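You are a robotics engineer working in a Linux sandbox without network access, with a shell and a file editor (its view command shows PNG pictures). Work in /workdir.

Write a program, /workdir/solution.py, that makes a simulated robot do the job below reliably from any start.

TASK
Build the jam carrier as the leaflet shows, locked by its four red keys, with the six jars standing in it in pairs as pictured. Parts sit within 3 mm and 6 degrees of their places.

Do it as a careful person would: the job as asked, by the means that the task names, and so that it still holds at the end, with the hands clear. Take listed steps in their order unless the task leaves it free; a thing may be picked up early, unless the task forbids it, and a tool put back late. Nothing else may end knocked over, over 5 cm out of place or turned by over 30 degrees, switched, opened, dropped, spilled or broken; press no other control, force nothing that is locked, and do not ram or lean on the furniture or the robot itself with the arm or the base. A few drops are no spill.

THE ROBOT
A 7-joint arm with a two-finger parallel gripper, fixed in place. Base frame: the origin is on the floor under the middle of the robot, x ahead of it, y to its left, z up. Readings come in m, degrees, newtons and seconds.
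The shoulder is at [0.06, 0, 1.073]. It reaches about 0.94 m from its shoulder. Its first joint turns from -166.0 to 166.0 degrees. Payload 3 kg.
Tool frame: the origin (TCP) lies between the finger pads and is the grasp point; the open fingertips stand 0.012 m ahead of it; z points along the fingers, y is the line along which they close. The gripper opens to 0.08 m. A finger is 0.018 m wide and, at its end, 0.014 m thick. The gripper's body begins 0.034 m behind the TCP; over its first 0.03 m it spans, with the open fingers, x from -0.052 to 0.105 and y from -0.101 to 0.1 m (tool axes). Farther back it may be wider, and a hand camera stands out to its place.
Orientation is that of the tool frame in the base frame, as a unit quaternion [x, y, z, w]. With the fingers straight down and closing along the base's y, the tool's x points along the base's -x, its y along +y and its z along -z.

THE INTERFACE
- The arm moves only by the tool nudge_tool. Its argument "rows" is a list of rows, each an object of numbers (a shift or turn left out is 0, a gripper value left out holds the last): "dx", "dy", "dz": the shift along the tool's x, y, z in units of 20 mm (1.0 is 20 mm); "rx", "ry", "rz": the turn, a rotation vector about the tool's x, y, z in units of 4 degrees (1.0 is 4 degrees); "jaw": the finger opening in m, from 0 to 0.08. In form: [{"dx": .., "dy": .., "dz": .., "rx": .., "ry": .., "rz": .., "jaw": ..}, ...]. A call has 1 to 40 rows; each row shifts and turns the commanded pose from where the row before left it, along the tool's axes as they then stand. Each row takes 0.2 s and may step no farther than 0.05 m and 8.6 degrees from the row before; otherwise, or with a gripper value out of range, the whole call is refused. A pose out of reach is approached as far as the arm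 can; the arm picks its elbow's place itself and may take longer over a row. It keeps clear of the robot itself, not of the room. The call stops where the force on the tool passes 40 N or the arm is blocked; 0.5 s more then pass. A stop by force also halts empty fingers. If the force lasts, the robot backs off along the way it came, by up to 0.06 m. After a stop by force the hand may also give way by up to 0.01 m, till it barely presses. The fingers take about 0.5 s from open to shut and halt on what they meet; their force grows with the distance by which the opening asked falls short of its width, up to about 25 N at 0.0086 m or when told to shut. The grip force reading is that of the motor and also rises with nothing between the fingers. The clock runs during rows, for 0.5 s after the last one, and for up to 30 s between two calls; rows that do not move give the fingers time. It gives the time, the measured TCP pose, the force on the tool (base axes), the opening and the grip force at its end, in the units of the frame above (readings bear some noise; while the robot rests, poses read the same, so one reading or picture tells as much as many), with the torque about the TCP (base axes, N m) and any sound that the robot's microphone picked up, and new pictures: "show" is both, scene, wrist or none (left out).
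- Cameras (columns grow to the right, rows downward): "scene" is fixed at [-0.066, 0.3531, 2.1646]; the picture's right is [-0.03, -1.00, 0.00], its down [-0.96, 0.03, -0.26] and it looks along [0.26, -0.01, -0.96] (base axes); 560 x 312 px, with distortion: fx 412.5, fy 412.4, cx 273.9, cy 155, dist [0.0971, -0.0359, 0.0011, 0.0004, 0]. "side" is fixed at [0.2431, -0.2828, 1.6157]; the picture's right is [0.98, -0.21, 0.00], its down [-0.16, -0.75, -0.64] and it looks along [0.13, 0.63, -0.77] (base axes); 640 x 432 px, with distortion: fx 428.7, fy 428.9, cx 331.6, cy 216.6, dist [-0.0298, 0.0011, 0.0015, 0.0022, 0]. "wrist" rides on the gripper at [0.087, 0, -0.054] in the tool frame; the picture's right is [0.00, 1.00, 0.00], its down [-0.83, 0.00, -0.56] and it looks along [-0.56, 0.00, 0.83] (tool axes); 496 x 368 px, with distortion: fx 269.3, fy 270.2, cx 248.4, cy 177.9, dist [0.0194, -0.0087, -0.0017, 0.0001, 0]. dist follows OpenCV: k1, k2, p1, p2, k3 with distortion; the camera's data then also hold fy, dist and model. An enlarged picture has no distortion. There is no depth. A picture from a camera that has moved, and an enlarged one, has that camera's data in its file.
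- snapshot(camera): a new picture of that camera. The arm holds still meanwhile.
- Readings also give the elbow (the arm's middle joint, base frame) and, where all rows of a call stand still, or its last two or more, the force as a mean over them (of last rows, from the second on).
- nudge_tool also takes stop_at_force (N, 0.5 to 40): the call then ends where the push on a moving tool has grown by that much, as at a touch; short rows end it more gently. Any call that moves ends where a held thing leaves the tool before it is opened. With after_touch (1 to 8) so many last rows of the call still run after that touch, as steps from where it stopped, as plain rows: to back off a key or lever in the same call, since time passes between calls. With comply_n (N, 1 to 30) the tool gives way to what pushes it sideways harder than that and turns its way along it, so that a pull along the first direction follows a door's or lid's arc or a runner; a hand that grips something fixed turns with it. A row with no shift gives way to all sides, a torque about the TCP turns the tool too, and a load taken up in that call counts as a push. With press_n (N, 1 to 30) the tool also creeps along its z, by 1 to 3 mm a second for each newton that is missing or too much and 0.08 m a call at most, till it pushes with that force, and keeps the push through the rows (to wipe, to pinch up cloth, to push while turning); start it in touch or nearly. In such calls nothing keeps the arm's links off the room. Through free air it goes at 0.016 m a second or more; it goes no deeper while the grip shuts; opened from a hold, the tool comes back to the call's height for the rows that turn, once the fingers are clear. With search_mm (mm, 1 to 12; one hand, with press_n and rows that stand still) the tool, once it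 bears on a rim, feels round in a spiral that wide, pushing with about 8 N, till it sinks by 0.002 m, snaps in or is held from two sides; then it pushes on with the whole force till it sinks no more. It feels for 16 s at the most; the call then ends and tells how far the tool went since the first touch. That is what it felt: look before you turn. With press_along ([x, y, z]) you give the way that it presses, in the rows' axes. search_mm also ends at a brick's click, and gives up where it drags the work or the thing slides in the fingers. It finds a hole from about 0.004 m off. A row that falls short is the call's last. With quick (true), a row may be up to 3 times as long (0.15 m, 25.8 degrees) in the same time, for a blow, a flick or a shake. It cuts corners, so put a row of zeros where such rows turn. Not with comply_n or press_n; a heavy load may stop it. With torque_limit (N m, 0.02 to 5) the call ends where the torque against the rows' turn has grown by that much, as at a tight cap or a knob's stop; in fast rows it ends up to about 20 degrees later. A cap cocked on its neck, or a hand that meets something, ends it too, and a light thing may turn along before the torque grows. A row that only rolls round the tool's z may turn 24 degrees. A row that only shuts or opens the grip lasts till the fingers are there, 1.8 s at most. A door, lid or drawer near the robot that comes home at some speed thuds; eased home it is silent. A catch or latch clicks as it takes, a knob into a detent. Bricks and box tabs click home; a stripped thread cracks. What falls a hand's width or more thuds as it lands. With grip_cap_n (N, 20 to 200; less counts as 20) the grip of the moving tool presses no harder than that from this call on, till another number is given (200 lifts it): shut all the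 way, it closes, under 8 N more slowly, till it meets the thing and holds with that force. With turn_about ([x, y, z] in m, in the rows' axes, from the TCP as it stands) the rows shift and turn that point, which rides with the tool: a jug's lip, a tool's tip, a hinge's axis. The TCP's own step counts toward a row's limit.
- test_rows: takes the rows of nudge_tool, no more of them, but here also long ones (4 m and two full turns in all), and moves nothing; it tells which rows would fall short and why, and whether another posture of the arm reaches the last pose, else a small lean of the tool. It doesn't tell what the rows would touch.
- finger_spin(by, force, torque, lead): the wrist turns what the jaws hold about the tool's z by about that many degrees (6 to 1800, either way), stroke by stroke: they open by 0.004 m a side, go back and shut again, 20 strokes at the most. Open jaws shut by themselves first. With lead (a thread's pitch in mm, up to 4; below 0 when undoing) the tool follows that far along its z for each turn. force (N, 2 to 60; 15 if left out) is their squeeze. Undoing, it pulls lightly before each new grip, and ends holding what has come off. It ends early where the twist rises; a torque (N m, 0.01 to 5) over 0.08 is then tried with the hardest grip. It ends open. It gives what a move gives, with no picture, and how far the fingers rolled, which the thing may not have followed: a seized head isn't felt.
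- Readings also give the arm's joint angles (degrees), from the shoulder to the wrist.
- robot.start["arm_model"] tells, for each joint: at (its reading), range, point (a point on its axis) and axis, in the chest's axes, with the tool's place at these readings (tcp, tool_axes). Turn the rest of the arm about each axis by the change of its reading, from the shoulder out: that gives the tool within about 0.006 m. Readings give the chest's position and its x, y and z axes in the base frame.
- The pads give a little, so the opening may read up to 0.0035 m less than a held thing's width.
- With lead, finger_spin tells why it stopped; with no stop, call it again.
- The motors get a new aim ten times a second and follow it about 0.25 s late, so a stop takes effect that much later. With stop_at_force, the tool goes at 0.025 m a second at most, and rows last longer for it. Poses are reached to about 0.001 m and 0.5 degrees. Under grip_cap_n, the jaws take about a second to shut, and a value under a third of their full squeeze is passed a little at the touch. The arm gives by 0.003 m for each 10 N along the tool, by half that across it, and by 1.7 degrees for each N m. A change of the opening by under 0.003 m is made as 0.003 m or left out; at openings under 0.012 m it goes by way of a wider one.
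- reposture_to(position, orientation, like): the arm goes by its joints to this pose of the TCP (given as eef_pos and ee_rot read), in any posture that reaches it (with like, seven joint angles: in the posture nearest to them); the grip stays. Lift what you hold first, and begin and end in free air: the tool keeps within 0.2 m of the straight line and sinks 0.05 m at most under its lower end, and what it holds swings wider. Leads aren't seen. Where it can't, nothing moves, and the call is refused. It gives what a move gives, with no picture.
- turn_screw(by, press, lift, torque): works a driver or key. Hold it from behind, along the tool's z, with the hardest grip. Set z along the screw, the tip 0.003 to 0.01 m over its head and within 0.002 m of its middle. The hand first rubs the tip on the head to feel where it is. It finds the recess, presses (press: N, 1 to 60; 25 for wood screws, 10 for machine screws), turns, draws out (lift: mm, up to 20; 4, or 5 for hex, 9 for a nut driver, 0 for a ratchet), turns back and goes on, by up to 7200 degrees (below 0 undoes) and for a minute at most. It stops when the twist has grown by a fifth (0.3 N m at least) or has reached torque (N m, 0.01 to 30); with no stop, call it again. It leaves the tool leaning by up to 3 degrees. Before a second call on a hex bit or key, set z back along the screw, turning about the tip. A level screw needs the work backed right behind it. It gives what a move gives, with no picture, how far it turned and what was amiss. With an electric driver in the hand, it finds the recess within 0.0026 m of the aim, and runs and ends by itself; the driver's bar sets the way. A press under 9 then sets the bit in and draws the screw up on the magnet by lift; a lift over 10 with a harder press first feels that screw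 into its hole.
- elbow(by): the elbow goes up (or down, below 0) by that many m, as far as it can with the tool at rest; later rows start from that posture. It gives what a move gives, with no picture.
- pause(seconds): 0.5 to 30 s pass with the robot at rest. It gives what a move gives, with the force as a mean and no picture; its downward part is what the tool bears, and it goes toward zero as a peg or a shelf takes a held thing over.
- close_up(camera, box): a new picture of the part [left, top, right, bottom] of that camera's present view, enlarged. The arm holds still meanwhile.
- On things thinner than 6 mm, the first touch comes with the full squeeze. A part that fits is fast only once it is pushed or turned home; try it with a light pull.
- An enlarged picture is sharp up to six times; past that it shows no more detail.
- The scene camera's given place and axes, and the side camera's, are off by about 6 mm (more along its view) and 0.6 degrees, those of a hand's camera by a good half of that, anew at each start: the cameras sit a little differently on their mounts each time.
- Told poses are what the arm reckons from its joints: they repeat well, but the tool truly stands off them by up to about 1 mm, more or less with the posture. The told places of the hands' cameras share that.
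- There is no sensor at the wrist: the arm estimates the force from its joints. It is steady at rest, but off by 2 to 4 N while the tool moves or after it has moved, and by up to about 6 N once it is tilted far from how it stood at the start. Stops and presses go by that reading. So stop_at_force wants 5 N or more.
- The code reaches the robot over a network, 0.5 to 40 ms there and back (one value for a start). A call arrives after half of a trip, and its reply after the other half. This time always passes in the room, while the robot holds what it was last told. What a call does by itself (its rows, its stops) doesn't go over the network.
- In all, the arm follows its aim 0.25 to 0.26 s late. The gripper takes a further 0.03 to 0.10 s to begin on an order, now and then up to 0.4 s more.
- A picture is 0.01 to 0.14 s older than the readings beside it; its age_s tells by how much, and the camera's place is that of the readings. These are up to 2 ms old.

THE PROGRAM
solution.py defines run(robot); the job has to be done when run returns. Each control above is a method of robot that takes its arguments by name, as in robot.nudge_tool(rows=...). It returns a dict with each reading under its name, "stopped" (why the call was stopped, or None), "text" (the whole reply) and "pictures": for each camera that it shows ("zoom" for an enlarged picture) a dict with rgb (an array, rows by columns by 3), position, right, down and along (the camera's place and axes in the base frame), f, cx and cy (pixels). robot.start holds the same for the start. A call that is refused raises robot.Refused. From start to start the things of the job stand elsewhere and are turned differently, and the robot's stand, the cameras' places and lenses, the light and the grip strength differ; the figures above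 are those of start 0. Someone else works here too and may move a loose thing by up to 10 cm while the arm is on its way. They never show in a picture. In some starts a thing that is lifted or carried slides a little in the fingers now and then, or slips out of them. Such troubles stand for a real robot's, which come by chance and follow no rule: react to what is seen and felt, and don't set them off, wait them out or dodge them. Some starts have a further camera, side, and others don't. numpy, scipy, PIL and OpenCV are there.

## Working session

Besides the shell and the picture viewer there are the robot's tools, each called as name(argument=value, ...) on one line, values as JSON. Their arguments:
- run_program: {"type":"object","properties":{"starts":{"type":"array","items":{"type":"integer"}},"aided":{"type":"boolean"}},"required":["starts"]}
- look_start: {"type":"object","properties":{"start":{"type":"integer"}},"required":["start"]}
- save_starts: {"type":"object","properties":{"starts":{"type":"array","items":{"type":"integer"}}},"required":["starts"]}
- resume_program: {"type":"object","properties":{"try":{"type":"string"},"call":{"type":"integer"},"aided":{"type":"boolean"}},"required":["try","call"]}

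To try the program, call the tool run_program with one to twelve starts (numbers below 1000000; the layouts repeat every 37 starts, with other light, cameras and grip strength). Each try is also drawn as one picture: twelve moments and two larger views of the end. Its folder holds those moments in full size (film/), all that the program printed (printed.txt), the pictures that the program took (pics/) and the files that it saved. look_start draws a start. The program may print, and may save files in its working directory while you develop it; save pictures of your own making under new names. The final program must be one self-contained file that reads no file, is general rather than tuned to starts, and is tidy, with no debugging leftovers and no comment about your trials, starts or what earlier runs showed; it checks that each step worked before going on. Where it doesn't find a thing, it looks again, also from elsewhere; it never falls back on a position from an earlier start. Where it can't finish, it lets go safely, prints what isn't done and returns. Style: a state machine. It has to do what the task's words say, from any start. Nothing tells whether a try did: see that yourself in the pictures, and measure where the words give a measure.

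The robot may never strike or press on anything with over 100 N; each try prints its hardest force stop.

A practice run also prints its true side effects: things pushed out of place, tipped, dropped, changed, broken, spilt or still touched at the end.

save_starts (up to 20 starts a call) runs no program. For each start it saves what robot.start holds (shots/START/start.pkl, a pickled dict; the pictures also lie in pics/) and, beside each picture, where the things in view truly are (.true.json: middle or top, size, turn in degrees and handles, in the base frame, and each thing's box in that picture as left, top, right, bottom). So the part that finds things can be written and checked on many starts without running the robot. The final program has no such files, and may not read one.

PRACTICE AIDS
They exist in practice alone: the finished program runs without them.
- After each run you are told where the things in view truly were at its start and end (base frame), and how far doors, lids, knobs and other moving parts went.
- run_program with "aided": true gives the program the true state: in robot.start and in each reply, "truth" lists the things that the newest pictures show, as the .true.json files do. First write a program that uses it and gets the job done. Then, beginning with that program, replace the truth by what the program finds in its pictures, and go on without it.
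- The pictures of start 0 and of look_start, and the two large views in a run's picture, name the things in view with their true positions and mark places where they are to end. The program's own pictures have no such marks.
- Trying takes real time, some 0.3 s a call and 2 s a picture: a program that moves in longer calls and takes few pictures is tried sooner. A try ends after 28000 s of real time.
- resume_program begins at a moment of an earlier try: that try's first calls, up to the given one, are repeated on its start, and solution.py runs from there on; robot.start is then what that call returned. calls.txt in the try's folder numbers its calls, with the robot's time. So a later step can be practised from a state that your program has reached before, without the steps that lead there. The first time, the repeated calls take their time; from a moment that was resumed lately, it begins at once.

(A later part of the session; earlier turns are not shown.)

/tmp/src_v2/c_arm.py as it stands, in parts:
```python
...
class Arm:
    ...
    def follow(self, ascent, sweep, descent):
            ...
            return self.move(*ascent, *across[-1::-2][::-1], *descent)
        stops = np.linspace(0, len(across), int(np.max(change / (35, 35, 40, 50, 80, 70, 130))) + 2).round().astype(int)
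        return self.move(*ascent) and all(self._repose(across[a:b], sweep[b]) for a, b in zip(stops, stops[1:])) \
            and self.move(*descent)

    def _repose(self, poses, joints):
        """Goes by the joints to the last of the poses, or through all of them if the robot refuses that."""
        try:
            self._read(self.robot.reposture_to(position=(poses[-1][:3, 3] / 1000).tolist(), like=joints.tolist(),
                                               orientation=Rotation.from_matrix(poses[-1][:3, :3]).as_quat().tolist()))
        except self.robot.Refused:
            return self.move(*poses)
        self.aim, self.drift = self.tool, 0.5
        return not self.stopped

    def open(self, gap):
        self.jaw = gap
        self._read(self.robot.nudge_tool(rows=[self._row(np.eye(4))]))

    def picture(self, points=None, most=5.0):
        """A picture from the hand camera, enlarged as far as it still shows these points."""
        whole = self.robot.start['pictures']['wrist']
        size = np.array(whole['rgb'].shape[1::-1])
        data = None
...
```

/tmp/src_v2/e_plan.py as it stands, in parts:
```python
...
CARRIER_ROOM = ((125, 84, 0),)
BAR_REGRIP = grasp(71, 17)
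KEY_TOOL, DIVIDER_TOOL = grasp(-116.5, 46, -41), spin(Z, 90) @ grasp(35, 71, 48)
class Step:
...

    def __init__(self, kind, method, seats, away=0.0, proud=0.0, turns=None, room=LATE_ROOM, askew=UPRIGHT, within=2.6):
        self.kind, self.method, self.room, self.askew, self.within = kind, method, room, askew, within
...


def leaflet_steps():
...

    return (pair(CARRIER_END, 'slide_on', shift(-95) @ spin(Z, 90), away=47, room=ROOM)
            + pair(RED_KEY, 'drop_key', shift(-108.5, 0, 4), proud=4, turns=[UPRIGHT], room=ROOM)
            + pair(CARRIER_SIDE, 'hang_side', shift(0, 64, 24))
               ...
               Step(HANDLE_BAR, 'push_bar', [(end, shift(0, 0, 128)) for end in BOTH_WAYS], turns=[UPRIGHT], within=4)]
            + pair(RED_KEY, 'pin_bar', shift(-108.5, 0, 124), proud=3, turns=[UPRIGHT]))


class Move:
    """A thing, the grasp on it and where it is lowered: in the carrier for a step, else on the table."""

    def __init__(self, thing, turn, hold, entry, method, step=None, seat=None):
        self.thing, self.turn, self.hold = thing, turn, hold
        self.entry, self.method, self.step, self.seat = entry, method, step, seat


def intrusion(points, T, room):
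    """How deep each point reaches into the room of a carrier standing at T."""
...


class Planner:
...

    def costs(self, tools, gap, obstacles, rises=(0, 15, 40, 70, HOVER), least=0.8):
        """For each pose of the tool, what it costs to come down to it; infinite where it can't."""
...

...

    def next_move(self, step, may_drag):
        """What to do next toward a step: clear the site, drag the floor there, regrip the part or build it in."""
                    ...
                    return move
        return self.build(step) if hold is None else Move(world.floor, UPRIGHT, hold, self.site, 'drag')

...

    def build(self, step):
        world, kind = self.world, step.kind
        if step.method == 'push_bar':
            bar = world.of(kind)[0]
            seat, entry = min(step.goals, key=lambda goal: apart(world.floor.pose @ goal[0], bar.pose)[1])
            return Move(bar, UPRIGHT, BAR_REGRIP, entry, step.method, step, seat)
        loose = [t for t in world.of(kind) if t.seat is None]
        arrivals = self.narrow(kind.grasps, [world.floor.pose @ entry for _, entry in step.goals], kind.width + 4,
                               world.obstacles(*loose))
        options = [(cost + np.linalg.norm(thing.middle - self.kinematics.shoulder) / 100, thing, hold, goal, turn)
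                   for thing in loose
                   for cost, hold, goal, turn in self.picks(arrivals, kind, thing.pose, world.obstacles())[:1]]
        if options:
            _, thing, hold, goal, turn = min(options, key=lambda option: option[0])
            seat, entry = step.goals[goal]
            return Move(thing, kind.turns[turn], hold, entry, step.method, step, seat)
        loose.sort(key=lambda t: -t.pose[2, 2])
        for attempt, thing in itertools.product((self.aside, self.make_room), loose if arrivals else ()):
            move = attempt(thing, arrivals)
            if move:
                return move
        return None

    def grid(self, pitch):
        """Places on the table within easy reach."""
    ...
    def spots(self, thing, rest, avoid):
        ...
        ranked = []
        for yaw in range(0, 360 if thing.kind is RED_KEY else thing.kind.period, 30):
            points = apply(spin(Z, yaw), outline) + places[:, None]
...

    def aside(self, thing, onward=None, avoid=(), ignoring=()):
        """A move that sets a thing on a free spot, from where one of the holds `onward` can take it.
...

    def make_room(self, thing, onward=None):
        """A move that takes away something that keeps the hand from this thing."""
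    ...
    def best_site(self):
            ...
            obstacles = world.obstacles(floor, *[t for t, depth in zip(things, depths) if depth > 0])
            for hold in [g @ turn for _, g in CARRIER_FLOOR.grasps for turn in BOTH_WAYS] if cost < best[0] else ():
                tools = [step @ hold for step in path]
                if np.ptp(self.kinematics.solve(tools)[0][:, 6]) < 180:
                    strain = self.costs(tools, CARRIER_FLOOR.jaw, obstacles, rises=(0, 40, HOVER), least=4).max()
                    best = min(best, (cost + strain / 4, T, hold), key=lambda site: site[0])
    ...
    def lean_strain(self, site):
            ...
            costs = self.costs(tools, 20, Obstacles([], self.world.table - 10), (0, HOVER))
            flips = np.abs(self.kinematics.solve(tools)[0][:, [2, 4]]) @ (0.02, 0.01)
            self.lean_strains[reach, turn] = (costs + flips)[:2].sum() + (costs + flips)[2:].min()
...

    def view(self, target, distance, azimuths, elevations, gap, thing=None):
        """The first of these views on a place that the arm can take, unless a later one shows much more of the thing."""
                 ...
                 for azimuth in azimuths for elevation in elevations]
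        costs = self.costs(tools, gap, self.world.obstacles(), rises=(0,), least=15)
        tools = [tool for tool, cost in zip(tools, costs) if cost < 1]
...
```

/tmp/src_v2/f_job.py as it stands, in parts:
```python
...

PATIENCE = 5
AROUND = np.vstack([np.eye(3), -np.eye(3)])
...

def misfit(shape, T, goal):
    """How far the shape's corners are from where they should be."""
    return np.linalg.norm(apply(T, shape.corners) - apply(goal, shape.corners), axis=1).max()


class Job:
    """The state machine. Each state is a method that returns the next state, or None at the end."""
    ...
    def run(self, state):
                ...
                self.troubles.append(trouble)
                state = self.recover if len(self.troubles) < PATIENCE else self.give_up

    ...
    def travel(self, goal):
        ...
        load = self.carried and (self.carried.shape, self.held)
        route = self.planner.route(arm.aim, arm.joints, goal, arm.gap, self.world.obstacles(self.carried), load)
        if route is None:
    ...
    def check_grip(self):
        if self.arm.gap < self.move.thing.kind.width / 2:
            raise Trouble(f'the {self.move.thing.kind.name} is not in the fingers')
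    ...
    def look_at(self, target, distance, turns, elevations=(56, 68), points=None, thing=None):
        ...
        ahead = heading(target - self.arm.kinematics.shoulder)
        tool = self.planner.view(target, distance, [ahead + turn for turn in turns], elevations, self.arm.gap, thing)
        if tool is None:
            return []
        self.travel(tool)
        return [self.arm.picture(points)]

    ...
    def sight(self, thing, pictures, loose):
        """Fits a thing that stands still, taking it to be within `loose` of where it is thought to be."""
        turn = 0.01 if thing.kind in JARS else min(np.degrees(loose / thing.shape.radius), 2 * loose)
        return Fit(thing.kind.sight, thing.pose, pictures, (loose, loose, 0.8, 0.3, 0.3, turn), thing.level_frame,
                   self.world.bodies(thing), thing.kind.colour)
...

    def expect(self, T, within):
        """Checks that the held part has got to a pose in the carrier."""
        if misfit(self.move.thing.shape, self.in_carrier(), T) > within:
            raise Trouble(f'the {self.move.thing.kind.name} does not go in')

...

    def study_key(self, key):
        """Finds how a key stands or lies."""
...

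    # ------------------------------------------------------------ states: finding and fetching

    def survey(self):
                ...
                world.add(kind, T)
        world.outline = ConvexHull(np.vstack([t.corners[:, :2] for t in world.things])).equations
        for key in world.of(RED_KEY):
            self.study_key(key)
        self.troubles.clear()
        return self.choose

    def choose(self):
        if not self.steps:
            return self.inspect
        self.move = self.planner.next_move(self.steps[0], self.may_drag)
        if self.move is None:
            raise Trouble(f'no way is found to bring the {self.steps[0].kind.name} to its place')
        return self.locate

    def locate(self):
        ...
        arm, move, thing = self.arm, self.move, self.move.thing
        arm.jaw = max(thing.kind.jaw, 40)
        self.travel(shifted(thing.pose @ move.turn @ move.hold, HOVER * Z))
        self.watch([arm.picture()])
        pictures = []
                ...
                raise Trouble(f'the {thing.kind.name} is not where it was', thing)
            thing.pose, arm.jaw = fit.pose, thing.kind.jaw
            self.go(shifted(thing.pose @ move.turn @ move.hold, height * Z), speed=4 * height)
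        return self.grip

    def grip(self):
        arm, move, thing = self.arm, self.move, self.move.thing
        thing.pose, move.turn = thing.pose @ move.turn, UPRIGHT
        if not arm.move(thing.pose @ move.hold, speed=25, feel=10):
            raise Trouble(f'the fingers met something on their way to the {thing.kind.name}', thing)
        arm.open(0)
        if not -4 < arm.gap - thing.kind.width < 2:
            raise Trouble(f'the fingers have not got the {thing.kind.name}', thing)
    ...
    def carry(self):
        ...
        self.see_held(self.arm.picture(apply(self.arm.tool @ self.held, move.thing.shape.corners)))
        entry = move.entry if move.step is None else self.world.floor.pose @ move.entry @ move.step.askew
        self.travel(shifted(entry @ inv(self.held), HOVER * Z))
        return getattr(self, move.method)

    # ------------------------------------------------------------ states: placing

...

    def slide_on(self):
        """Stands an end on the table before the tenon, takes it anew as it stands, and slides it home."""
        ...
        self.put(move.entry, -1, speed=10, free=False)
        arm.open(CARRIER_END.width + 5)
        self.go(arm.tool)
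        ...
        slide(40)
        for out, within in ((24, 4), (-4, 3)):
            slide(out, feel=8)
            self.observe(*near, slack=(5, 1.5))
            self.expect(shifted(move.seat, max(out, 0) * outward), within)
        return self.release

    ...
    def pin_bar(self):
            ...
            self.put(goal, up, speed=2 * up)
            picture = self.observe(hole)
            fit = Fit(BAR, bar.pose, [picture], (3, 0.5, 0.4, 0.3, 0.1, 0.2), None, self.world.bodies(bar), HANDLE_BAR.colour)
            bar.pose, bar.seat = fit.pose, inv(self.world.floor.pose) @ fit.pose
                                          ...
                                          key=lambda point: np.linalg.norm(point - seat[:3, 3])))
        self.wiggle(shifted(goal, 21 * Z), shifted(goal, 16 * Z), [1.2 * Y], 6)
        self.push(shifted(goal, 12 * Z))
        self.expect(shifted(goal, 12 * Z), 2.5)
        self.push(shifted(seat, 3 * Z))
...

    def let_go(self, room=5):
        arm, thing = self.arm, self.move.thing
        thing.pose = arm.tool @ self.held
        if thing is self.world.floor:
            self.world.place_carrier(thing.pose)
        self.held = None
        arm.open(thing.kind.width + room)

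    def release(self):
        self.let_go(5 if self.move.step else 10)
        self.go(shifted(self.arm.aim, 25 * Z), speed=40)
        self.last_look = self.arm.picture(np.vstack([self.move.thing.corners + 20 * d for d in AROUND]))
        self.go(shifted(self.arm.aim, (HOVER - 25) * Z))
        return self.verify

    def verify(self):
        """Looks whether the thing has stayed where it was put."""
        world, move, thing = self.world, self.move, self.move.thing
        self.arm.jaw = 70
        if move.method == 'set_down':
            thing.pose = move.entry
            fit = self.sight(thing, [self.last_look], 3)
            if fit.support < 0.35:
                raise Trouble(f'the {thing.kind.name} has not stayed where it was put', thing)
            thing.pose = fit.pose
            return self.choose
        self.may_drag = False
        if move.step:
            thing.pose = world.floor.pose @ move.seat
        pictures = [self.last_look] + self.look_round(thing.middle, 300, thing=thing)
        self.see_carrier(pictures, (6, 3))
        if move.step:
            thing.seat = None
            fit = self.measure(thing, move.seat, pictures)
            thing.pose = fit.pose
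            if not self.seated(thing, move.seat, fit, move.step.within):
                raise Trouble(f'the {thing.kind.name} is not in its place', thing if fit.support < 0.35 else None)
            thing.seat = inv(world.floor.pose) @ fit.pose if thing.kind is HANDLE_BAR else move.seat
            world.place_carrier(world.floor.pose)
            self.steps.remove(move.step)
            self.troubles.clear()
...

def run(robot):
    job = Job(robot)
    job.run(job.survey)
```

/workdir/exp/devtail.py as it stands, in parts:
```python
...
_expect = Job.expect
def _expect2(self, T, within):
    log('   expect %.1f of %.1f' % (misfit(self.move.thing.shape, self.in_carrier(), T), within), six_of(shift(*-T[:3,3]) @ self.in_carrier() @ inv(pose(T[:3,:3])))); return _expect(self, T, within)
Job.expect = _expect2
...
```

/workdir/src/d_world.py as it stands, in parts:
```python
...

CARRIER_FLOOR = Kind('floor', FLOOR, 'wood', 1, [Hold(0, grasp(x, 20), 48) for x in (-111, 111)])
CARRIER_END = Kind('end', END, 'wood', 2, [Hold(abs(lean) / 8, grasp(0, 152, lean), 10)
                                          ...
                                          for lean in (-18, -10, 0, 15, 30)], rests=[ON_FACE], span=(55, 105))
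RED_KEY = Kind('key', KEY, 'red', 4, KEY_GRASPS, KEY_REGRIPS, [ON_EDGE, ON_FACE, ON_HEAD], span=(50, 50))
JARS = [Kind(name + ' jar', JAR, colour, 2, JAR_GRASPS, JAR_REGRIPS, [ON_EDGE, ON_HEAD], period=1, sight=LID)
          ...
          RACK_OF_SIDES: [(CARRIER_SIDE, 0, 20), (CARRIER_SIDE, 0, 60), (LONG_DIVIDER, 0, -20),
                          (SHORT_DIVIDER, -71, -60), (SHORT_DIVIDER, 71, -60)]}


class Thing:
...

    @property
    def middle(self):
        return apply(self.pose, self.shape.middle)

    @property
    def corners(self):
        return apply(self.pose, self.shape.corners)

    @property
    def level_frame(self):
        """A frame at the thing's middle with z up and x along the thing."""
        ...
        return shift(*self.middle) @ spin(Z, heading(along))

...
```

```bash
cd /workdir; python - <<'E'
import sys; sys.path.insert(0,'tools'); from rep import rep
s=open('src/d_world.py').read()
a=s.index("CARRIER_FLOOR = Kind("); b=s.index("RED_KEY = Kind(")
s=s[:a].rstrip('\n')+'''
END_GRASPS = [Hold(abs(lean) / 8, grasp(0, 152, lean), 10) for lean in (0, 10, -10, 20, -20, 30, -30, 45, -45, 60, -60)]
END_REGRIPS = [Hold(8 + abs(lean) / 20, spin(Z, 90) @ grasp(0, 146, lean, back), 60)
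               for lean, back in ((20, 0), (-20, 0), (35, 0), (-35, 0), (50, 0), (-50, 0), (50, 14), (-50, 14), (70, 10.5), (-70, 10.5))]


def plate(name, shape, colour, count, grasps):
    """A kind of thin plate. One that lies flat is taken by its edges, stood on end in the rack and then taken by its faces."""
    _, half, height = shape.high
    faces = [Hold(3, grasp(x, height - 5, lean), 2 * half) for x in (0, 15, -15) for lean in (45, -45, 30, -30)]
    edges = [Hold(4 + abs(lean) / 30, shift(0, 0, height / 2) @ inv(ON_FACE) @ grasp(10, up - half, lean), height)
             for lean, up in ((0, 13), (10, 14.4), (-10, 14.4), (25, 15.7), (-25, 15.7), (40, 16), (-40, 16))]
    return Kind(name, shape, colour, count, [Hold(cost, hold, 2 * half) for cost, hold in grasps], faces + edges, [ON_EDGE, ON_FACE])


CARRIER_FLOOR = Kind('floor', FLOOR, 'wood', 1, [Hold(0, grasp(x, 20) @ turn, 48) for x in (-111, 111) for turn in BOTH_WAYS])
CARRIER_END = Kind('end', END, 'wood', 2, END_GRASPS, END_REGRIPS, [ON_FACE])
CARRIER_SIDE = plate('side', SIDE, 'green', 2, [(abs(x + 33) / 20 + abs(lean) / 8, grasp(x, 38, lean))
                                                for x in (-33, -10, 15) for lean in (0, 15, -15)])
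LONG_DIVIDER = plate('long divider', LONG, 'wood', 1, [(abs(x - 22) / 4, grasp(x, 35)) for x in (20, 22, 24)])
SHORT_DIVIDER = plate('short divider', SHORT, 'wood', 2, [(0, grasp(x, 39, lean)) for x in (35, 38, 41) for lean in (38, 42, 46, 50)])
HANDLE_BAR = Kind('bar', BAR, 'wood', 1, [Hold(abs(lean + 18) / 10, grasp(-20, 15, lean, abs(lean) / 10), 20)
                                          for lean in (-18, -10, 0, 15, 30)], span=(55, 105))
HANDLE_BAR.turns += [turn @ resting(BAR, ON_HEAD) for turn in BOTH_WAYS]
'''+s[b:]
open('src/d_world.py','w').write(s)
rep('src/d_world.py',("(SHORT_DIVIDER, 71, -60)]}\n","(SHORT_DIVIDER, 71, -60)]}\nSLOTS = {CARRIER_SIDE: (20, 60), LONG_DIVIDER: (-20, -60), SHORT_DIVIDER: (-20, -60)}\n"),
('''    @property
    def level_frame(self):''','''    @property
    def stance(self):
        """The number of the rest that the thing is in; one more than there are if it is tilted."""
        likeness = [max(self.pose[2, :3] @ (rest @ turn)[2, :3] for turn in self.kind.turns) for rest in self.kind.rests]
        return int(np.argmax(likeness + [0.98]))

    @property
    def sight(self):
        """The part of the shape by which the thing is best seen."""
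        return self.kind.sight if self.pose[2, 2] > 0.9 else self.shape

    @property
    def level_frame(self):'''))

s=open('src/e_plan.py').read()
a=s.index('class Move:'); b=s.index('def intrusion')
s=s[:a]+'''class Move:
    """A thing, the hold on it and where it is lowered: in the carrier for a step, else on the table."""

    def __init__(self, thing, hold, entry, method, step=None, seat=None):
        self.thing, self.turn, self.hold, self.width = thing, thing.kind.turns[hold.turn], hold.pose, hold.width
        self.entry, self.method, self.step, self.seat = entry, method, step, seat


'''+s[b:]
a=s.index('    def costs(self'); b=s.index('    def next_move')
s=s[:a]+'''    def costs(self, tools, gaps, obstacles, rises=(0, 15, 40, 70, HOVER), least=0.8):
        """For each pose of the tool, what it costs to come down to it; infinite where it can't."""
        q, spare = self.kinematics.solve(tools)
        above, spare_above = self.kinematics.solve([shifted(T, rises[-1] * Z) for T in tools])
        spare = np.where(np.abs(above - q)[:, 4:].max(1) < 50, np.minimum(spare, spare_above), -1)
        joints, gaps = self.kinematics.forward(q)[1], np.broadcast_to(gaps, len(tools))
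        costs = np.full(len(tools), np.inf)
        for k in np.flatnonzero(spare > 2):
            room = obstacles.arm_clearance(joints[k])
            for rise in rises:
                if room > least:
                    room = min(room, obstacles.clearance(shifted(tools[k], rise * Z), gaps[k]))
            if room > least:
                costs[k] = max(8 - room, 0) ** 2 / 8 + max(14 - spare[k], 0) ** 2 / 40 + max(abs(q[k, 4]) - 70, 0) / 40
        return costs

    def narrow(self, holds, poses, room, obstacles, choice):
        """The holds that work on a part at one of the poses, the cheapest first; that pose's number is noted as `choice`."""
        if not holds:
            return []
        costs = self.costs([T @ hold.pose for hold in holds for T in poses], [hold.width + room for hold in holds for _ in poses],
                           obstacles).reshape(len(holds), -1)
        return sorted((hold._replace(cost=hold.cost + cost.min(), **{choice: cost.argmin()})
                       for hold, cost in zip(holds, costs) if cost.min() < np.inf), key=lambda hold: hold.cost)

    def picks(self, holds, kind, T, obstacles):
        return self.narrow(holds, [T @ turn for turn in kind.turns], JAW_ROOM, obstacles, 'turn')

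'''+s[b:]
a=s.index('    def build(self'); b=s.index('    def grid(')
s=s[:a]+'''    def build(self, step):
        world, kind = self.world, step.kind
        if step.method == 'push_bar':
            bar = world.of(kind)[0]
            seat, entry = min(step.goals, key=lambda goal: apart(world.floor.pose @ goal[0], bar.pose)[1])
            return Move(bar, BAR_REGRIP, entry, step.method, step, seat)
        loose = [t for t in world.of(kind) if t.seat is None]
        arrivals = self.narrow(kind.grasps, [world.floor.pose @ entry for _, entry in step.goals], 4, world.obstacles(*loose), 'goal')
        options = [(hold.cost + np.linalg.norm(thing.middle - self.kinematics.shoulder) / 100, thing, hold)
                   for thing in loose for hold in self.picks(arrivals, kind, thing.pose, world.obstacles())[:1]]
        if options:
            _, thing, hold = min(options, key=lambda option: option[0])
            seat, entry = step.goals[hold.goal]
            return Move(thing, hold, entry, step.method, step, seat)
        loose.sort(key=lambda t: t.stance)
        for attempt, thing in itertools.product((self.aside, self.make_room), loose if arrivals else ()):
            move = attempt(thing, arrivals)
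            if move:
                return move
        return None

'''+s[b:]
a=s.index('    def aside(self'); b=s.index('    def make_room(')
s=s[:a]+'''    def slots(self, thing, rest):
        """Free poses in the slots of the rack."""
        rack = self.world.of(RACK_OF_SIDES)[0]
        centred = shift(*-apply(rest, thing.shape.middle)[:2]) @ rest
        leeway = 132 - apply(centred, thing.shape.corners)[:, 0].max()
        tree = cKDTree(self.world.obstacles(thing, rack).points)
        poses = [rack.pose @ shift(share * leeway, y, 8) @ turn @ centred
                 for share in (0, 0.5, -0.5, 0.9, -0.9) for y in SLOTS[thing.kind] for turn in BOTH_WAYS]
        return [T for T in poses if tree.query(apply(T, thing.shape.cloud))[0].min() > 10]

    def aside(self, thing, onward=None, avoid=(), ignoring=()):
        """A move that takes a thing from where it is and parks it."""
        picks = self.picks(thing.kind.grasps + thing.kind.regrips, thing.kind, thing.pose, self.world.obstacles(*ignoring))
        return self.park(thing, picks, onward, avoid, ignoring)

    def park(self, thing, holds, onward=None, avoid=(), ignoring=()):
        """A move that puts a thing down upright where one of the holds `onward` can take it, or else in a handier rest."""
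        kind = thing.kind
        obstacles, bare = self.world.obstacles(thing, *ignoring), Obstacles([], -8 * (kind in SLOTS))
        for number, rest in enumerate(kind.rests[:max(thing.stance + (onward is None), 1)]):
            slotted = kind in SLOTS and number < 2
            fitting = [hold for hold in holds
                       if any(bare.clearance(rest @ turn @ hold.pose, hold.width + 10) > 1.5 for turn in BOTH_WAYS)]
            for spot in (self.slots(thing, rest) if slotted else self.spots(thing, rest, avoid)) if fitting else ():
                if onward and not self.picks(onward[:8] if number == 0 else kind.regrips, kind, spot, obstacles):
                    continue
                for hold in self.narrow(fitting[:8], [spot @ T for T in kind.turns], 10, obstacles, 'goal')[:1]:
                    return Move(thing, hold, spot @ kind.turns[hold.goal], 'slot_in' if slotted else 'set_down')
        return None

'''+s[b:]
open('src/e_plan.py','w').write(s)
rep('src/e_plan.py',("BAR_REGRIP = grasp(71, 17)","BAR_REGRIP = Hold(0, grasp(71, 17), 20)"),
("Move(world.floor, UPRIGHT, hold, self.site, 'drag')","Move(world.floor, hold, self.site, 'drag')"),
("range(0, 360 if thing.kind is RED_KEY else thing.kind.period, 30)","range(0, 1 if thing.kind in JARS and rest is UPRIGHT else 360, 30)"),
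("""            for hold in [g @ turn for _, g in CARRIER_FLOOR.grasps for turn in BOTH_WAYS] if cost < best[0] else ():
                tools = [step @ hold for step in path]""","""            for hold in CARRIER_FLOOR.grasps if cost < best[0] else ():
                tools = [step @ hold.pose for step in path]"""),
("self.costs(tools, CARRIER_FLOOR.jaw, obstacles","self.costs(tools, hold.width + JAW_ROOM, obstacles"),
("flips = np.abs(self.kinematics.solve(tools)[0][:, [2, 4]]) @ (0.02, 0.01)","flips = 0.02 * np.abs(self.kinematics.solve(tools)[0][:, 2])"),
("turns=[UPRIGHT], room=ROOM)","turns=[UPRIGHT], room=ROOM, askew=shift(-6), within=6)"),
("proud=3, turns=[UPRIGHT]))","proud=3, turns=[UPRIGHT], within=6))"),
("within=2.6):","within=3.0):"),
("""            if all(room(T) > min(room(end) - 1.5, 20) for end, leg in ((start, ascent), (goal, descent)) for T in leg) \\
                    and all(room(T) > 22 and obstacles.arm_clearance(arm) > 5 for T, arm in zip(across, arms)):
""","""            sag = 50 * Z * (abs(last[4] - first[4]) > 90)
            if room(goal) > 0 and all(room(T) > min(room(end) - 1.5, 20) for end, leg in ((start, ascent), (goal, descent)) for T in leg) \\
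                    and all(room(shifted(T, -sag)) > 22 and obstacles.arm_clearance(arm) > 5 for T, arm in zip(across, arms)):
"""))
s=open('src/c_arm.py').read()
a=s.index("        stops = np.linspace(0, len(across)"); b=s.index("    def open(self")
s=s[:a]+'''        stops = np.linspace(0, len(across), int(np.max(change / (35, 35, 40, 50, 80, 70, 130))) + 2).round().astype(int)
        if not self.move(*ascent):
            return False
        done = 0
        for stop in stops[1:]:
            if self._repose(across[stop - 1], sweep[stop]):
                done = stop
            if self.stopped:
                return False
        return self.move(*across[done:], *descent)

    def _repose(self, T, joints):
        """Goes to a pose by the joints; tells whether the robot has taken that order."""
        try:
            self._read(self.robot.reposture_to(position=(T[:3, 3] / 1000).tolist(), like=joints.tolist(),
                                               orientation=Rotation.from_matrix(T[:3, :3]).as_quat().tolist()))
        except self.robot.Refused:
            return False
        self.aim, self.drift = self.tool, 0.5
        return True

'''+s[b:]
open('src/c_arm.py','w').write(s)

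s=open('src/f_job.py').read().replace('thing.kind.sight','thing.sight')
a=s.index("    def let_go(self"); b=s.index("def run(robot):\n    job")
s=s[:a]+'''    def let_go(self, room=5):
        arm, thing = self.arm, self.move.thing
        thing.pose = arm.tool @ self.held
        if thing is self.world.floor:
            self.world.place_carrier(thing.pose)
        self.held = None
        arm.open(self.move.width + room)

    def release(self):
        arm = self.arm
        self.let_go(5 if self.move.step else 10)
        self.go(shifted(arm.aim, 25 * Z), speed=40)
        self.last_look = arm.picture(np.vstack([self.move.thing.corners + 20 * d for d in AROUND]))
        self.go(shifted(arm.aim, (HOVER - 25) * Z - arm.aim[:3, 2] * (8, 8, 0)))
        return self.verify

    def verify(self):
        """Looks whether the thing has stayed where it was put."""
        world, move, thing = self.world, self.move, self.move.thing
        if move.step is None and thing is not world.floor:
            thing.pose = move.entry
            fit = self.sight(thing, [self.last_look], 3)
            if fit.support < 0.35:
                raise Trouble(f'the {thing.kind.name} has not stayed where it was put', thing)
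            thing.pose = fit.pose
            return self.choose
        self.may_drag = False
        if move.step:
            thing.pose = world.floor.pose @ move.seat
        pictures = self.look_round(thing.middle, 300, thing=thing)
        self.see_carrier(pictures + [self.last_look], (6, 3))
        if move.step:
            thing.seat = None
            fit = self.measure(thing, move.seat, pictures + [self.last_look])
            thing.pose = fit.pose
            if not self.seated(thing, move.seat, fit, move.step.within):
                raise Trouble(f'the {thing.kind.name} is not in its place', thing if fit.support < 0.35 else None)
            self.count_in(thing, move)
        self.watch(pictures)
        return self.choose

    def count_in(self, thing, move):
        """Notes that a step is done."""
        floor = self.world.floor
        thing.seat = inv(floor.pose) @ thing.pose if thing.kind is HANDLE_BAR else move.seat
        self.world.place_carrier(floor.pose)
        self.steps.remove(move.step)
        self.troubles.clear()

    def measure(self, thing, seat, pictures):
        """Fits a part at or above its seat."""
        fits = []
        for up, loose in ((0, 1.5), (0, 5), (15, 7)):
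            if not fits or fits[-1].support < 0.55:
                turn = min(np.degrees(loose / thing.shape.radius), 1.5 * loose)
                fits.append(Fit(thing.kind.sight, self.world.floor.pose @ shifted(seat, up * Z), pictures,
                                (loose, loose, loose, turn, turn, 0.01 if thing.kind in JARS else turn), None,
                                self.world.bodies(thing), thing.kind.colour))
        return max(fits, key=lambda f: f.support - 0.1 * fits.index(f))

    def seated(self, thing, seat, fit, within):
        middle = shift(*thing.shape.middle)
        off = six_of(inv(self.world.floor.pose @ seat @ middle) @ fit.pose @ middle)
        return fit.support > 0.35 and np.hypot(*off[:2]) < within and -5 < off[2] < 3 and np.linalg.norm(off[3:]) < 2 * within

    def inspect(self):
        """Looks at the finished carrier from both sides and tells what is amiss."""
        world = self.world
        middle = apply(world.floor.pose, (0, 0, 80))
        ahead = heading(middle - self.arm.kinematics.shoulder)
        pictures = []
        for side in (-125, -55, 55, 125):
            turn = heading(world.floor.pose[:3, 0]) + side - ahead
            pictures += self.look_at(middle, 340, (turn, turn - 15, turn + 15), (50, 62, 74, 86))
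        self.see_carrier(pictures, (4, 3))
        for thing in world.built():
            fit = self.measure(thing, thing.seat, pictures)
            if fit.seen > 30 and not self.seated(thing, thing.seat, fit, 5):
                print(f'The {thing.kind.name} does not look as if it is in its place.')
        return None

    def back_off(self):
        """Draws the hand out of where it is, with the part if it still has it."""
        arm, move = self.arm, self.move
        if self.carried and arm.gap < move.width / 2:
            self.lost.append(self.carried)
            self.let_go()
        elif self.carried and move.method in ('drag', 'push_bar'):
            self.let_go()
        elif self.carried and move.step:
            back = (move.entry[:3, 3] - move.seat[:3, 3]) * (1, 1, 0)
            way = (move.entry[:3, 3] - self.in_carrier()[:3, 3]) @ unit(back)
            if 0 < way < np.linalg.norm(back) + 10 and arm.tool[2, 3] < self.holding(move.entry)[2, 3] + 10:
                arm.move(shifted(arm.tool, way * self.world.floor.pose[:3, :3] @ unit(back)), speed=25, free=False)
        elif not self.carried and move and arm.jaw == 0:
            arm.open(max(arm.gap + 6, move.width + JAW_ROOM))
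        rise = np.clip(self.world.table + 230 - arm.tool[2, 3], 30, HOVER)
        arm.move(shifted(arm.tool, 25 * Z), speed=30, free=False)
        arm.move(shifted(arm.tool, (rise - 25) * Z - arm.tool[:3, 2] * (8, 8, 0)), speed=100)

    def recover(self):
        if self.troubles[-1].lost:
            self.lost.append(self.troubles[-1].lost)
        self.back_off()
        return self.resume

    def resume(self):
        """Takes up the job again where it can; a part that keeps giving trouble is put down to be taken anew."""
        if self.world.outline is None:
            return self.survey
        if self.carried and (len(self.troubles) % 3 == 0 or len(self.troubles) >= PATIENCE):
            return self.put_away
        return self.search if self.lost else self.carry if self.carried else self.choose

    def put_away(self):
        move = self.planner.park(self.carried, [Hold(0, inv(self.held), self.move.width)])
        if move is None:
            raise Trouble(f'there is no place to put the {self.carried.kind.name} down')
        self.move = move
        return self.carry

    def search(self):
        """Looks for a thing that has been moved or has fallen: first near where it was, then all over the table."""
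        world, move, thing = self.world, self.move, self.lost[0]
        place = np.r_[thing.middle[:2], world.table]
        distance = 400 - 45 * (len(self.troubles) % 3)
        pictures = self.look_round(place, distance, elevations=(58, 72)) + self.look_at(place, distance, (0, 30, -30), (80,))
        self.lost = [t for t in self.lost if t is not thing]
        if move and move.step in self.steps and move.thing is thing:
            fit = self.measure(thing, move.seat, pictures)
            if fit.support > 0.55 and fit.seen > 20 and self.seated(thing, move.seat, fit, move.step.within):
                thing.pose = fit.pose
                self.count_in(thing, move)
                return self.resume
        T = recognise(thing.kind, pictures, world.known(thing), place, 200, fallen=True) if pictures else None
        if T is None:
            middle, more = self.look_over_table()
            T = recognise(thing.kind, pictures + more, world.known(thing), middle, 650, fallen=True)
        if T is None:
            raise Trouble(f'the {thing.kind.name} is not to be found', thing)
        if thing is world.floor:
            world.place_carrier(min((T @ turn for turn in BOTH_WAYS), key=lambda found: apart(found, thing.pose)[1]))
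        else:
            thing.pose, thing.seat = T, None
            self.study(thing)
        self.watch(pictures)
        return self.resume

    def give_up(self):
        """Sets down what is in the hand, lifts the hand and tells what is left to do."""
        arm = self.arm
        if self.carried:
            arm.move(shifted(arm.tool, (self.world.table - arm.tool[2, 3]) * Z), speed=25, feel=8, free=False)
            self.let_go(10)
        self.back_off()
        print(f'Stopped because {self.troubles[-1]}. Not done:', ', '.join(step.kind.name for step in self.steps) or 'the last look')
        return None


'''+s[b:]
a=s.index("    def study_key("); b=s.index("    # ------------------------------------------------------------ states: finding")
s=s[:a]+'''    def study(self, thing):
        """Finds from close by how a thing stands or lies."""
        world, middle, size = self.world, thing.middle, thing.shape.radius
        block = world.of(KEY_BLOCK)[0].pose
        for x in BLOCK_HOLES if thing.kind is RED_KEY and world.outline is None else ():
            if np.linalg.norm((apply(block, (x, 0, 0)) - middle)[:2]) < 14:
                thing.pose = block @ shift(x, 0, 4)
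                return
        pictures = self.look_round(middle, 230 + size, elevations=(48, 58, 70), points=middle + (size + 10) * AROUND, thing=thing)
        T = recognise(thing.kind, pictures, world.known(thing), np.r_[middle[:2], world.table], 25, fallen=True) if pictures else None
        if T is not None:
            thing.pose = T

'''+s[b:]
open('src/f_job.py','w').write(s)
rep('src/f_job.py',("PATIENCE = 5","PATIENCE = 8"),
("len(self.troubles) < PATIENCE else self.give_up","len(self.troubles) < PATIENCE + 3 else self.give_up"),
("self.planner.route(arm.aim, arm.joints, goal, arm.gap, self.world.obstacles(self.carried), load)","self.planner.route(arm.aim, arm.joints, goal, max(arm.gap, arm.jaw), self.world.obstacles(self.carried), load)"),
("if self.arm.gap < self.move.thing.kind.width / 2:","if self.arm.gap < self.move.width / 2:"),
("""        tool = self.planner.view(target, distance, [ahead + turn for turn in turns], elevations, self.arm.gap, thing)
        if tool is None:
            return []
        self.travel(tool)
""","""        tool = self.planner.view(target, distance, [ahead + turn for turn in turns], elevations, thing)
        if tool is None:
            return []
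        self.travel(tool)
        if not self.carried and self.arm.gap < 75:
            self.arm.open(80)
"""),
("turn = 0.01 if thing.kind in JARS else min(","turn = 0.01 if thing.sight is LID else min("),
("""        world.outline = ConvexHull(np.vstack([t.corners[:, :2] for t in world.things])).equations
        for key in world.of(RED_KEY):
            self.study_key(key)
""","""        for key in world.of(RED_KEY):
            self.study(key)
        world.outline = ConvexHull(np.vstack([t.corners[:, :2] for t in world.things])).equations
"""),
("""        if not self.steps:
            return self.inspect
        self.move = self.planner.next_move(self.steps[0], self.may_drag)
        if self.move is None:
            raise Trouble(f'no way is found to bring the {self.steps[0].kind.name} to its place')
        return self.locate
""","""        if len(self.troubles) >= PATIENCE:
            return self.give_up
        if not self.steps:
            return self.inspect
        kind = self.steps[0].kind
        self.move = self.planner.next_move(self.steps[0], self.may_drag)
        if self.move is None:
            self.lost += [t for t in self.world.of(kind) if t.seat is None]
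            raise Trouble(f'no way is found to bring the {kind.name} to its place')
        self.move.thing.pose = self.move.thing.pose @ self.move.turn
        return self.locate
"""),
("""        arm.jaw = max(thing.kind.jaw, 40)
        self.travel(shifted(thing.pose @ move.turn @ move.hold, HOVER * Z))
""","""        arm.jaw = move.width + JAW_ROOM
        self.travel(shifted(thing.pose @ move.hold, HOVER * Z))
"""),
("""            thing.pose, arm.jaw = fit.pose, thing.kind.jaw
            self.go(shifted(thing.pose @ move.turn @ move.hold, height * Z), speed=4 * height)
""","""            thing.pose = fit.pose
            self.go(shifted(thing.pose @ move.hold, height * Z), speed=4 * height)
"""),
("""        thing.pose, move.turn = thing.pose @ move.turn, UPRIGHT
        if not arm.move(thing.pose @ move.hold, speed=25, feel=10):
""","""        goal = thing.pose @ move.hold
        if thing.corners[:, 2].max() < self.world.table + 12:
            arm.move(shifted(goal, -4 * Z), speed=15, feel=6, free=False)
            self.go(shifted(arm.tool, 0.5 * Z), free=False)
        else:
            arm.move(goal, speed=25, feel=10)
        if apart(arm.tool, goal)[0] > 3.5:
"""),
("if not -4 < arm.gap - thing.kind.width < 2:","if abs(arm.gap - move.width + 1) > 2.5 + 0.05 * move.width:"),
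("""        entry = move.entry if move.step is None else self.world.floor.pose @ move.entry @ move.step.askew
        self.travel(shifted(entry @ inv(self.held), HOVER * Z))
""","""        entry = move.entry if move.step is None else self.world.floor.pose @ move.entry
        if self.world.obstacles(move.thing).clearance(entry @ inv(self.held), move.width) < -1.5:
            raise Trouble(f'the {move.thing.kind.name} has slid too far in the fingers')
        self.travel(shifted(entry @ (move.step.askew if move.step else UPRIGHT) @ inv(self.held), HOVER * Z))
"""),
("""    def slide_on(self):""","""    def slot_in(self):
        \"\"\"Stands a plate in a slot of its rack.\"\"\"
        move, rack, floor = self.move, self.world.of(RACK_OF_SIDES)[0], self.world.floor
        place = inv(floor.pose) @ move.entry
        for up in (60, 24):
            self.put(place, up, speed=2 * up)
            self.see_held(self.arm.picture())
        across = rack.pose[:3, 1] @ floor.pose[:3, :3]
        self.wiggle(shifted(place, 15 * Z), shifted(place, 9.5 * Z), [1.2 * across, 2.4 * across], 10)
        self.push(place)
        self.see_held(self.arm.picture())
        self.expect(place, 5)
        return self.release

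    def slide_on(self):"""),
("arm.open(CARRIER_END.width + 5)","arm.open(move.width + 5)"),
("""        for out, within in ((24, 4), (-4, 3)):
            slide(out, feel=8)
            self.observe(*near, slack=(5, 1.5))
            self.expect(shifted(move.seat, max(out, 0) * outward), within)
""","""        for out in (24, -4):
            slide(out, feel=8)
            self.observe(*near, slack=(5, 1.5))
            self.expect(shifted(move.seat, max(out, 0) * outward), 3.5, [(-24, 0, 18), (24, 0, 18)])
"""),
("""    def expect(self, T, within):
        \"\"\"Checks that the held part has got to a pose in the carrier.\"\"\"
        if misfit(self.move.thing.shape, self.in_carrier(), T) > within:
""","""    def expect(self, T, within, points=None):
        \"\"\"Checks that the held part, or these points of it, have got to a pose in the carrier.\"\"\"
        points = self.move.thing.shape.corners if points is None else points
        if np.linalg.norm(apply(self.in_carrier(), points) - apply(T, points), axis=1).max() > within:
"""),
('''def misfit(shape, T, goal):
    """How far the shape's corners are from where they should be."""
    return np.linalg.norm(apply(T, shape.corners) - apply(goal, shape.corners), axis=1).max()


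''',''),
("            picture = self.observe(hole)\n","            picture = self.observe(hole, slack=(0.3, 1))\n"),
("""        self.wiggle(shifted(goal, 21 * Z), shifted(goal, 16 * Z), [1.2 * Y], 6)
        self.push(shifted(goal, 12 * Z))""","""        self.wiggle(shifted(goal, 21 * Z), shifted(goal, 14.5 * Z), [1.2 * Y, 1.3 * X], 12)
        self.push(shifted(goal, 11 * Z))"""),
("self.expect(shifted(goal, 12 * Z), 2.5)","self.expect(shifted(goal, 11 * Z), 3)"))
rep('src/e_plan.py',("azimuths, elevations, gap, thing=None)","azimuths, elevations, thing=None)"),
("costs = self.costs(tools, gap, self.world.obstacles(), rises=(0,), least=15)","costs = self.costs(tools, 80, self.world.obstacles(), rises=(0,), least=15)"))
rep('exp/devtail.py',("""def _expect2(self, T, within):
    log('   expect %.1f of %.1f' % (misfit(self.move.thing.shape, self.in_carrier(), T), within), six_of(shift(*-T[:3,3]) @ self.in_carrier() @ inv(pose(T[:3,:3])))); return _expect(self, T, within)""",
"""def _expect2(self, T, within, points=None):
    P = self.move.thing.shape.corners if points is None else points
    log('   expect %.1f of %.1f' % (np.linalg.norm(apply(self.in_carrier(), P) - apply(T, P), axis=1).max(), within), six_of(shift(*-T[:3,3]) @ self.in_carrier() @ inv(pose(T[:3,:3])))); return _expect(self, T, within, points)
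_rec = recognise
def recognise(kind, pictures, known, middle, radius, fallen=False):
    T = _rec(kind, pictures, known, middle, radius, fallen)
    if fallen:
        log('   FOUND', kind.name, [p.n for p in pictures], None if T is None else (apply(T, kind.shape.middle), 'up', T[2, :3].round(2)))
        with open('recs.pkl', 'ab') as f: pickle.dump(dict(kind=kind.name, pics=[p.n for p in pictures], known=[(_NAMES[id(s)], P, c) for s, P, c in known], middle=middle, radius=radius, T=T), f)
    return T"""))
rep('tools/build.py',("verify press recover","verify press slot_in put_away recover"))
rep('tools/plantest.py',("th.kind.jaw","m.width+JAW_ROOM"),("th.kind.width,world","m.width,world"),("th.kind.width+5","m.width+5"),("th=m.thing; pick=th.pose@m.turn@m.hold;","th=m.thing; pick=th.pose@m.turn@m.hold;"),
("shifted(place,HOVER*Z),m.width","shifted(entry@(m.step.askew if m.step else UPRIGHT)@m.hold,HOVER*Z),m.width"),("r2=[1] if m.method=='drag'","r2=[1] if m.method in('drag','push_bar')"),
("        if m is None:","        if m is not None and m.method=='push_bar': m.thing.seat=m.seat; m.thing.pose=world.floor.pose@m.seat; steps.pop(0); continue\n        if m is None:"))
E
export OMP_NUM_THREADS=1 OPENBLAS_NUM_THREADS=1; (python tools/plantest.py "[1,2,3,4,5,6]" > /tmp/r1.txt 2>&1 &) ; sleep 3; python tools/plantest.py "[8,11,13,16,17,19]" > /tmp/r2.txt 2>&1; while pgrep -f plantest >/dev/null; do sleep 2; done; cat /tmp/r1.txt /tmp/r2.txt | cut -c1-330
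```

```text
1:  [set_down damson jar 0] [set_down quince jar 0] [drag floor 0].. [set_down key 20]. [set_down key 0]....... quince jar@8 damson jar@8 [set_down damson jar 45] damson jar@8!R2 tomato jar@8 tomato jar@8!R2 bar@18 key@42. t 36
2:  [set_down damson jar 0] [set_down quince jar 0] [drag floor 0]... [set_down key 0]....... quince jar@8 damson jar@8 damson jar@8!R2 tomato jar@8 tomato jar@8!R2 bar@18 key@38 [set_down key 38]. t 34
3:  [set_down quince jar 0] [drag floor 0].......... quince jar@8 damson jar@8 damson jar@8!R2 tomato jar@8 tomato jar@22!R2 bar@18.. t 23
4:  [set_down damson jar 0] [set_down quince jar 0] FAIL(end) FAIL(end) FAIL(key) FAIL(key) FAIL(side) FAIL(side) FAIL(long divider) FAIL(short divider) FAIL(short divider) FAIL(quince jar) FAIL(quince jar) FAIL(damson jar) FAIL(damson jar) FAIL(tomato jar) FAIL(tomato jar) FAIL(bar) FAIL(bar) FAIL(key) FAIL(key) t 209
5:  [set_down damson jar 0] [drag floor 0]. end@10........ quince jar@8 damson jar@8 damson jar@8!R2 tomato jar@8 tomato jar@8!R2 bar@18. key@38 t 27
6:  [drag floor 0].......... quince jar@8 damson jar@8 damson jar@8!R2 tomato jar@8 tomato jar@8!R2 bar@18 key@38. t 23
8:  [set_down bar 18] [drag floor 0].......!R2... quince jar@8 damson jar@8 damson jar@8!R2 tomato jar@8 tomato jar@22!R2... t 27
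11:  [drag floor 0]. end@10........ quince jar@8 damson jar@8 damson jar@8!R2 tomato jar@8 tomato jar@8!R2 bar@18 key@42 [set_down key 38]. t 26
13:  [set_down damson jar 0] [set_down quince jar 0] [drag floor 0]. end@10 [set_down key 0]. [set_down key 0]....... quince jar@8 damson jar@8 damson jar@8!R2 tomato jar@8 tomato jar@15!R2 bar@18 key@38 key@42 t 33
16:  [set_down quince jar 0] [drag floor 0] end@10 end@20. [set_down key 0]....... quince jar@8 damson jar@8 damson jar@15!R2 tomato jar@8 tomato jar@8!R2 bar@18. key@42 t 29
17:  [set_down quince jar 0] [drag floor 0] end@30 [set_down end 50]......... quince jar@8 damson jar@8 damson jar@8!R2 tomato jar@8 tomato jar@8!R2 bar@18.. t 28
19:  [set_down quince jar 0] [drag floor 0]. end@45........ quince jar@8 damson jar@8 damson jar@8!R2 tomato jar@8 tomato jar@8!R2 bar@18.. t 23
```

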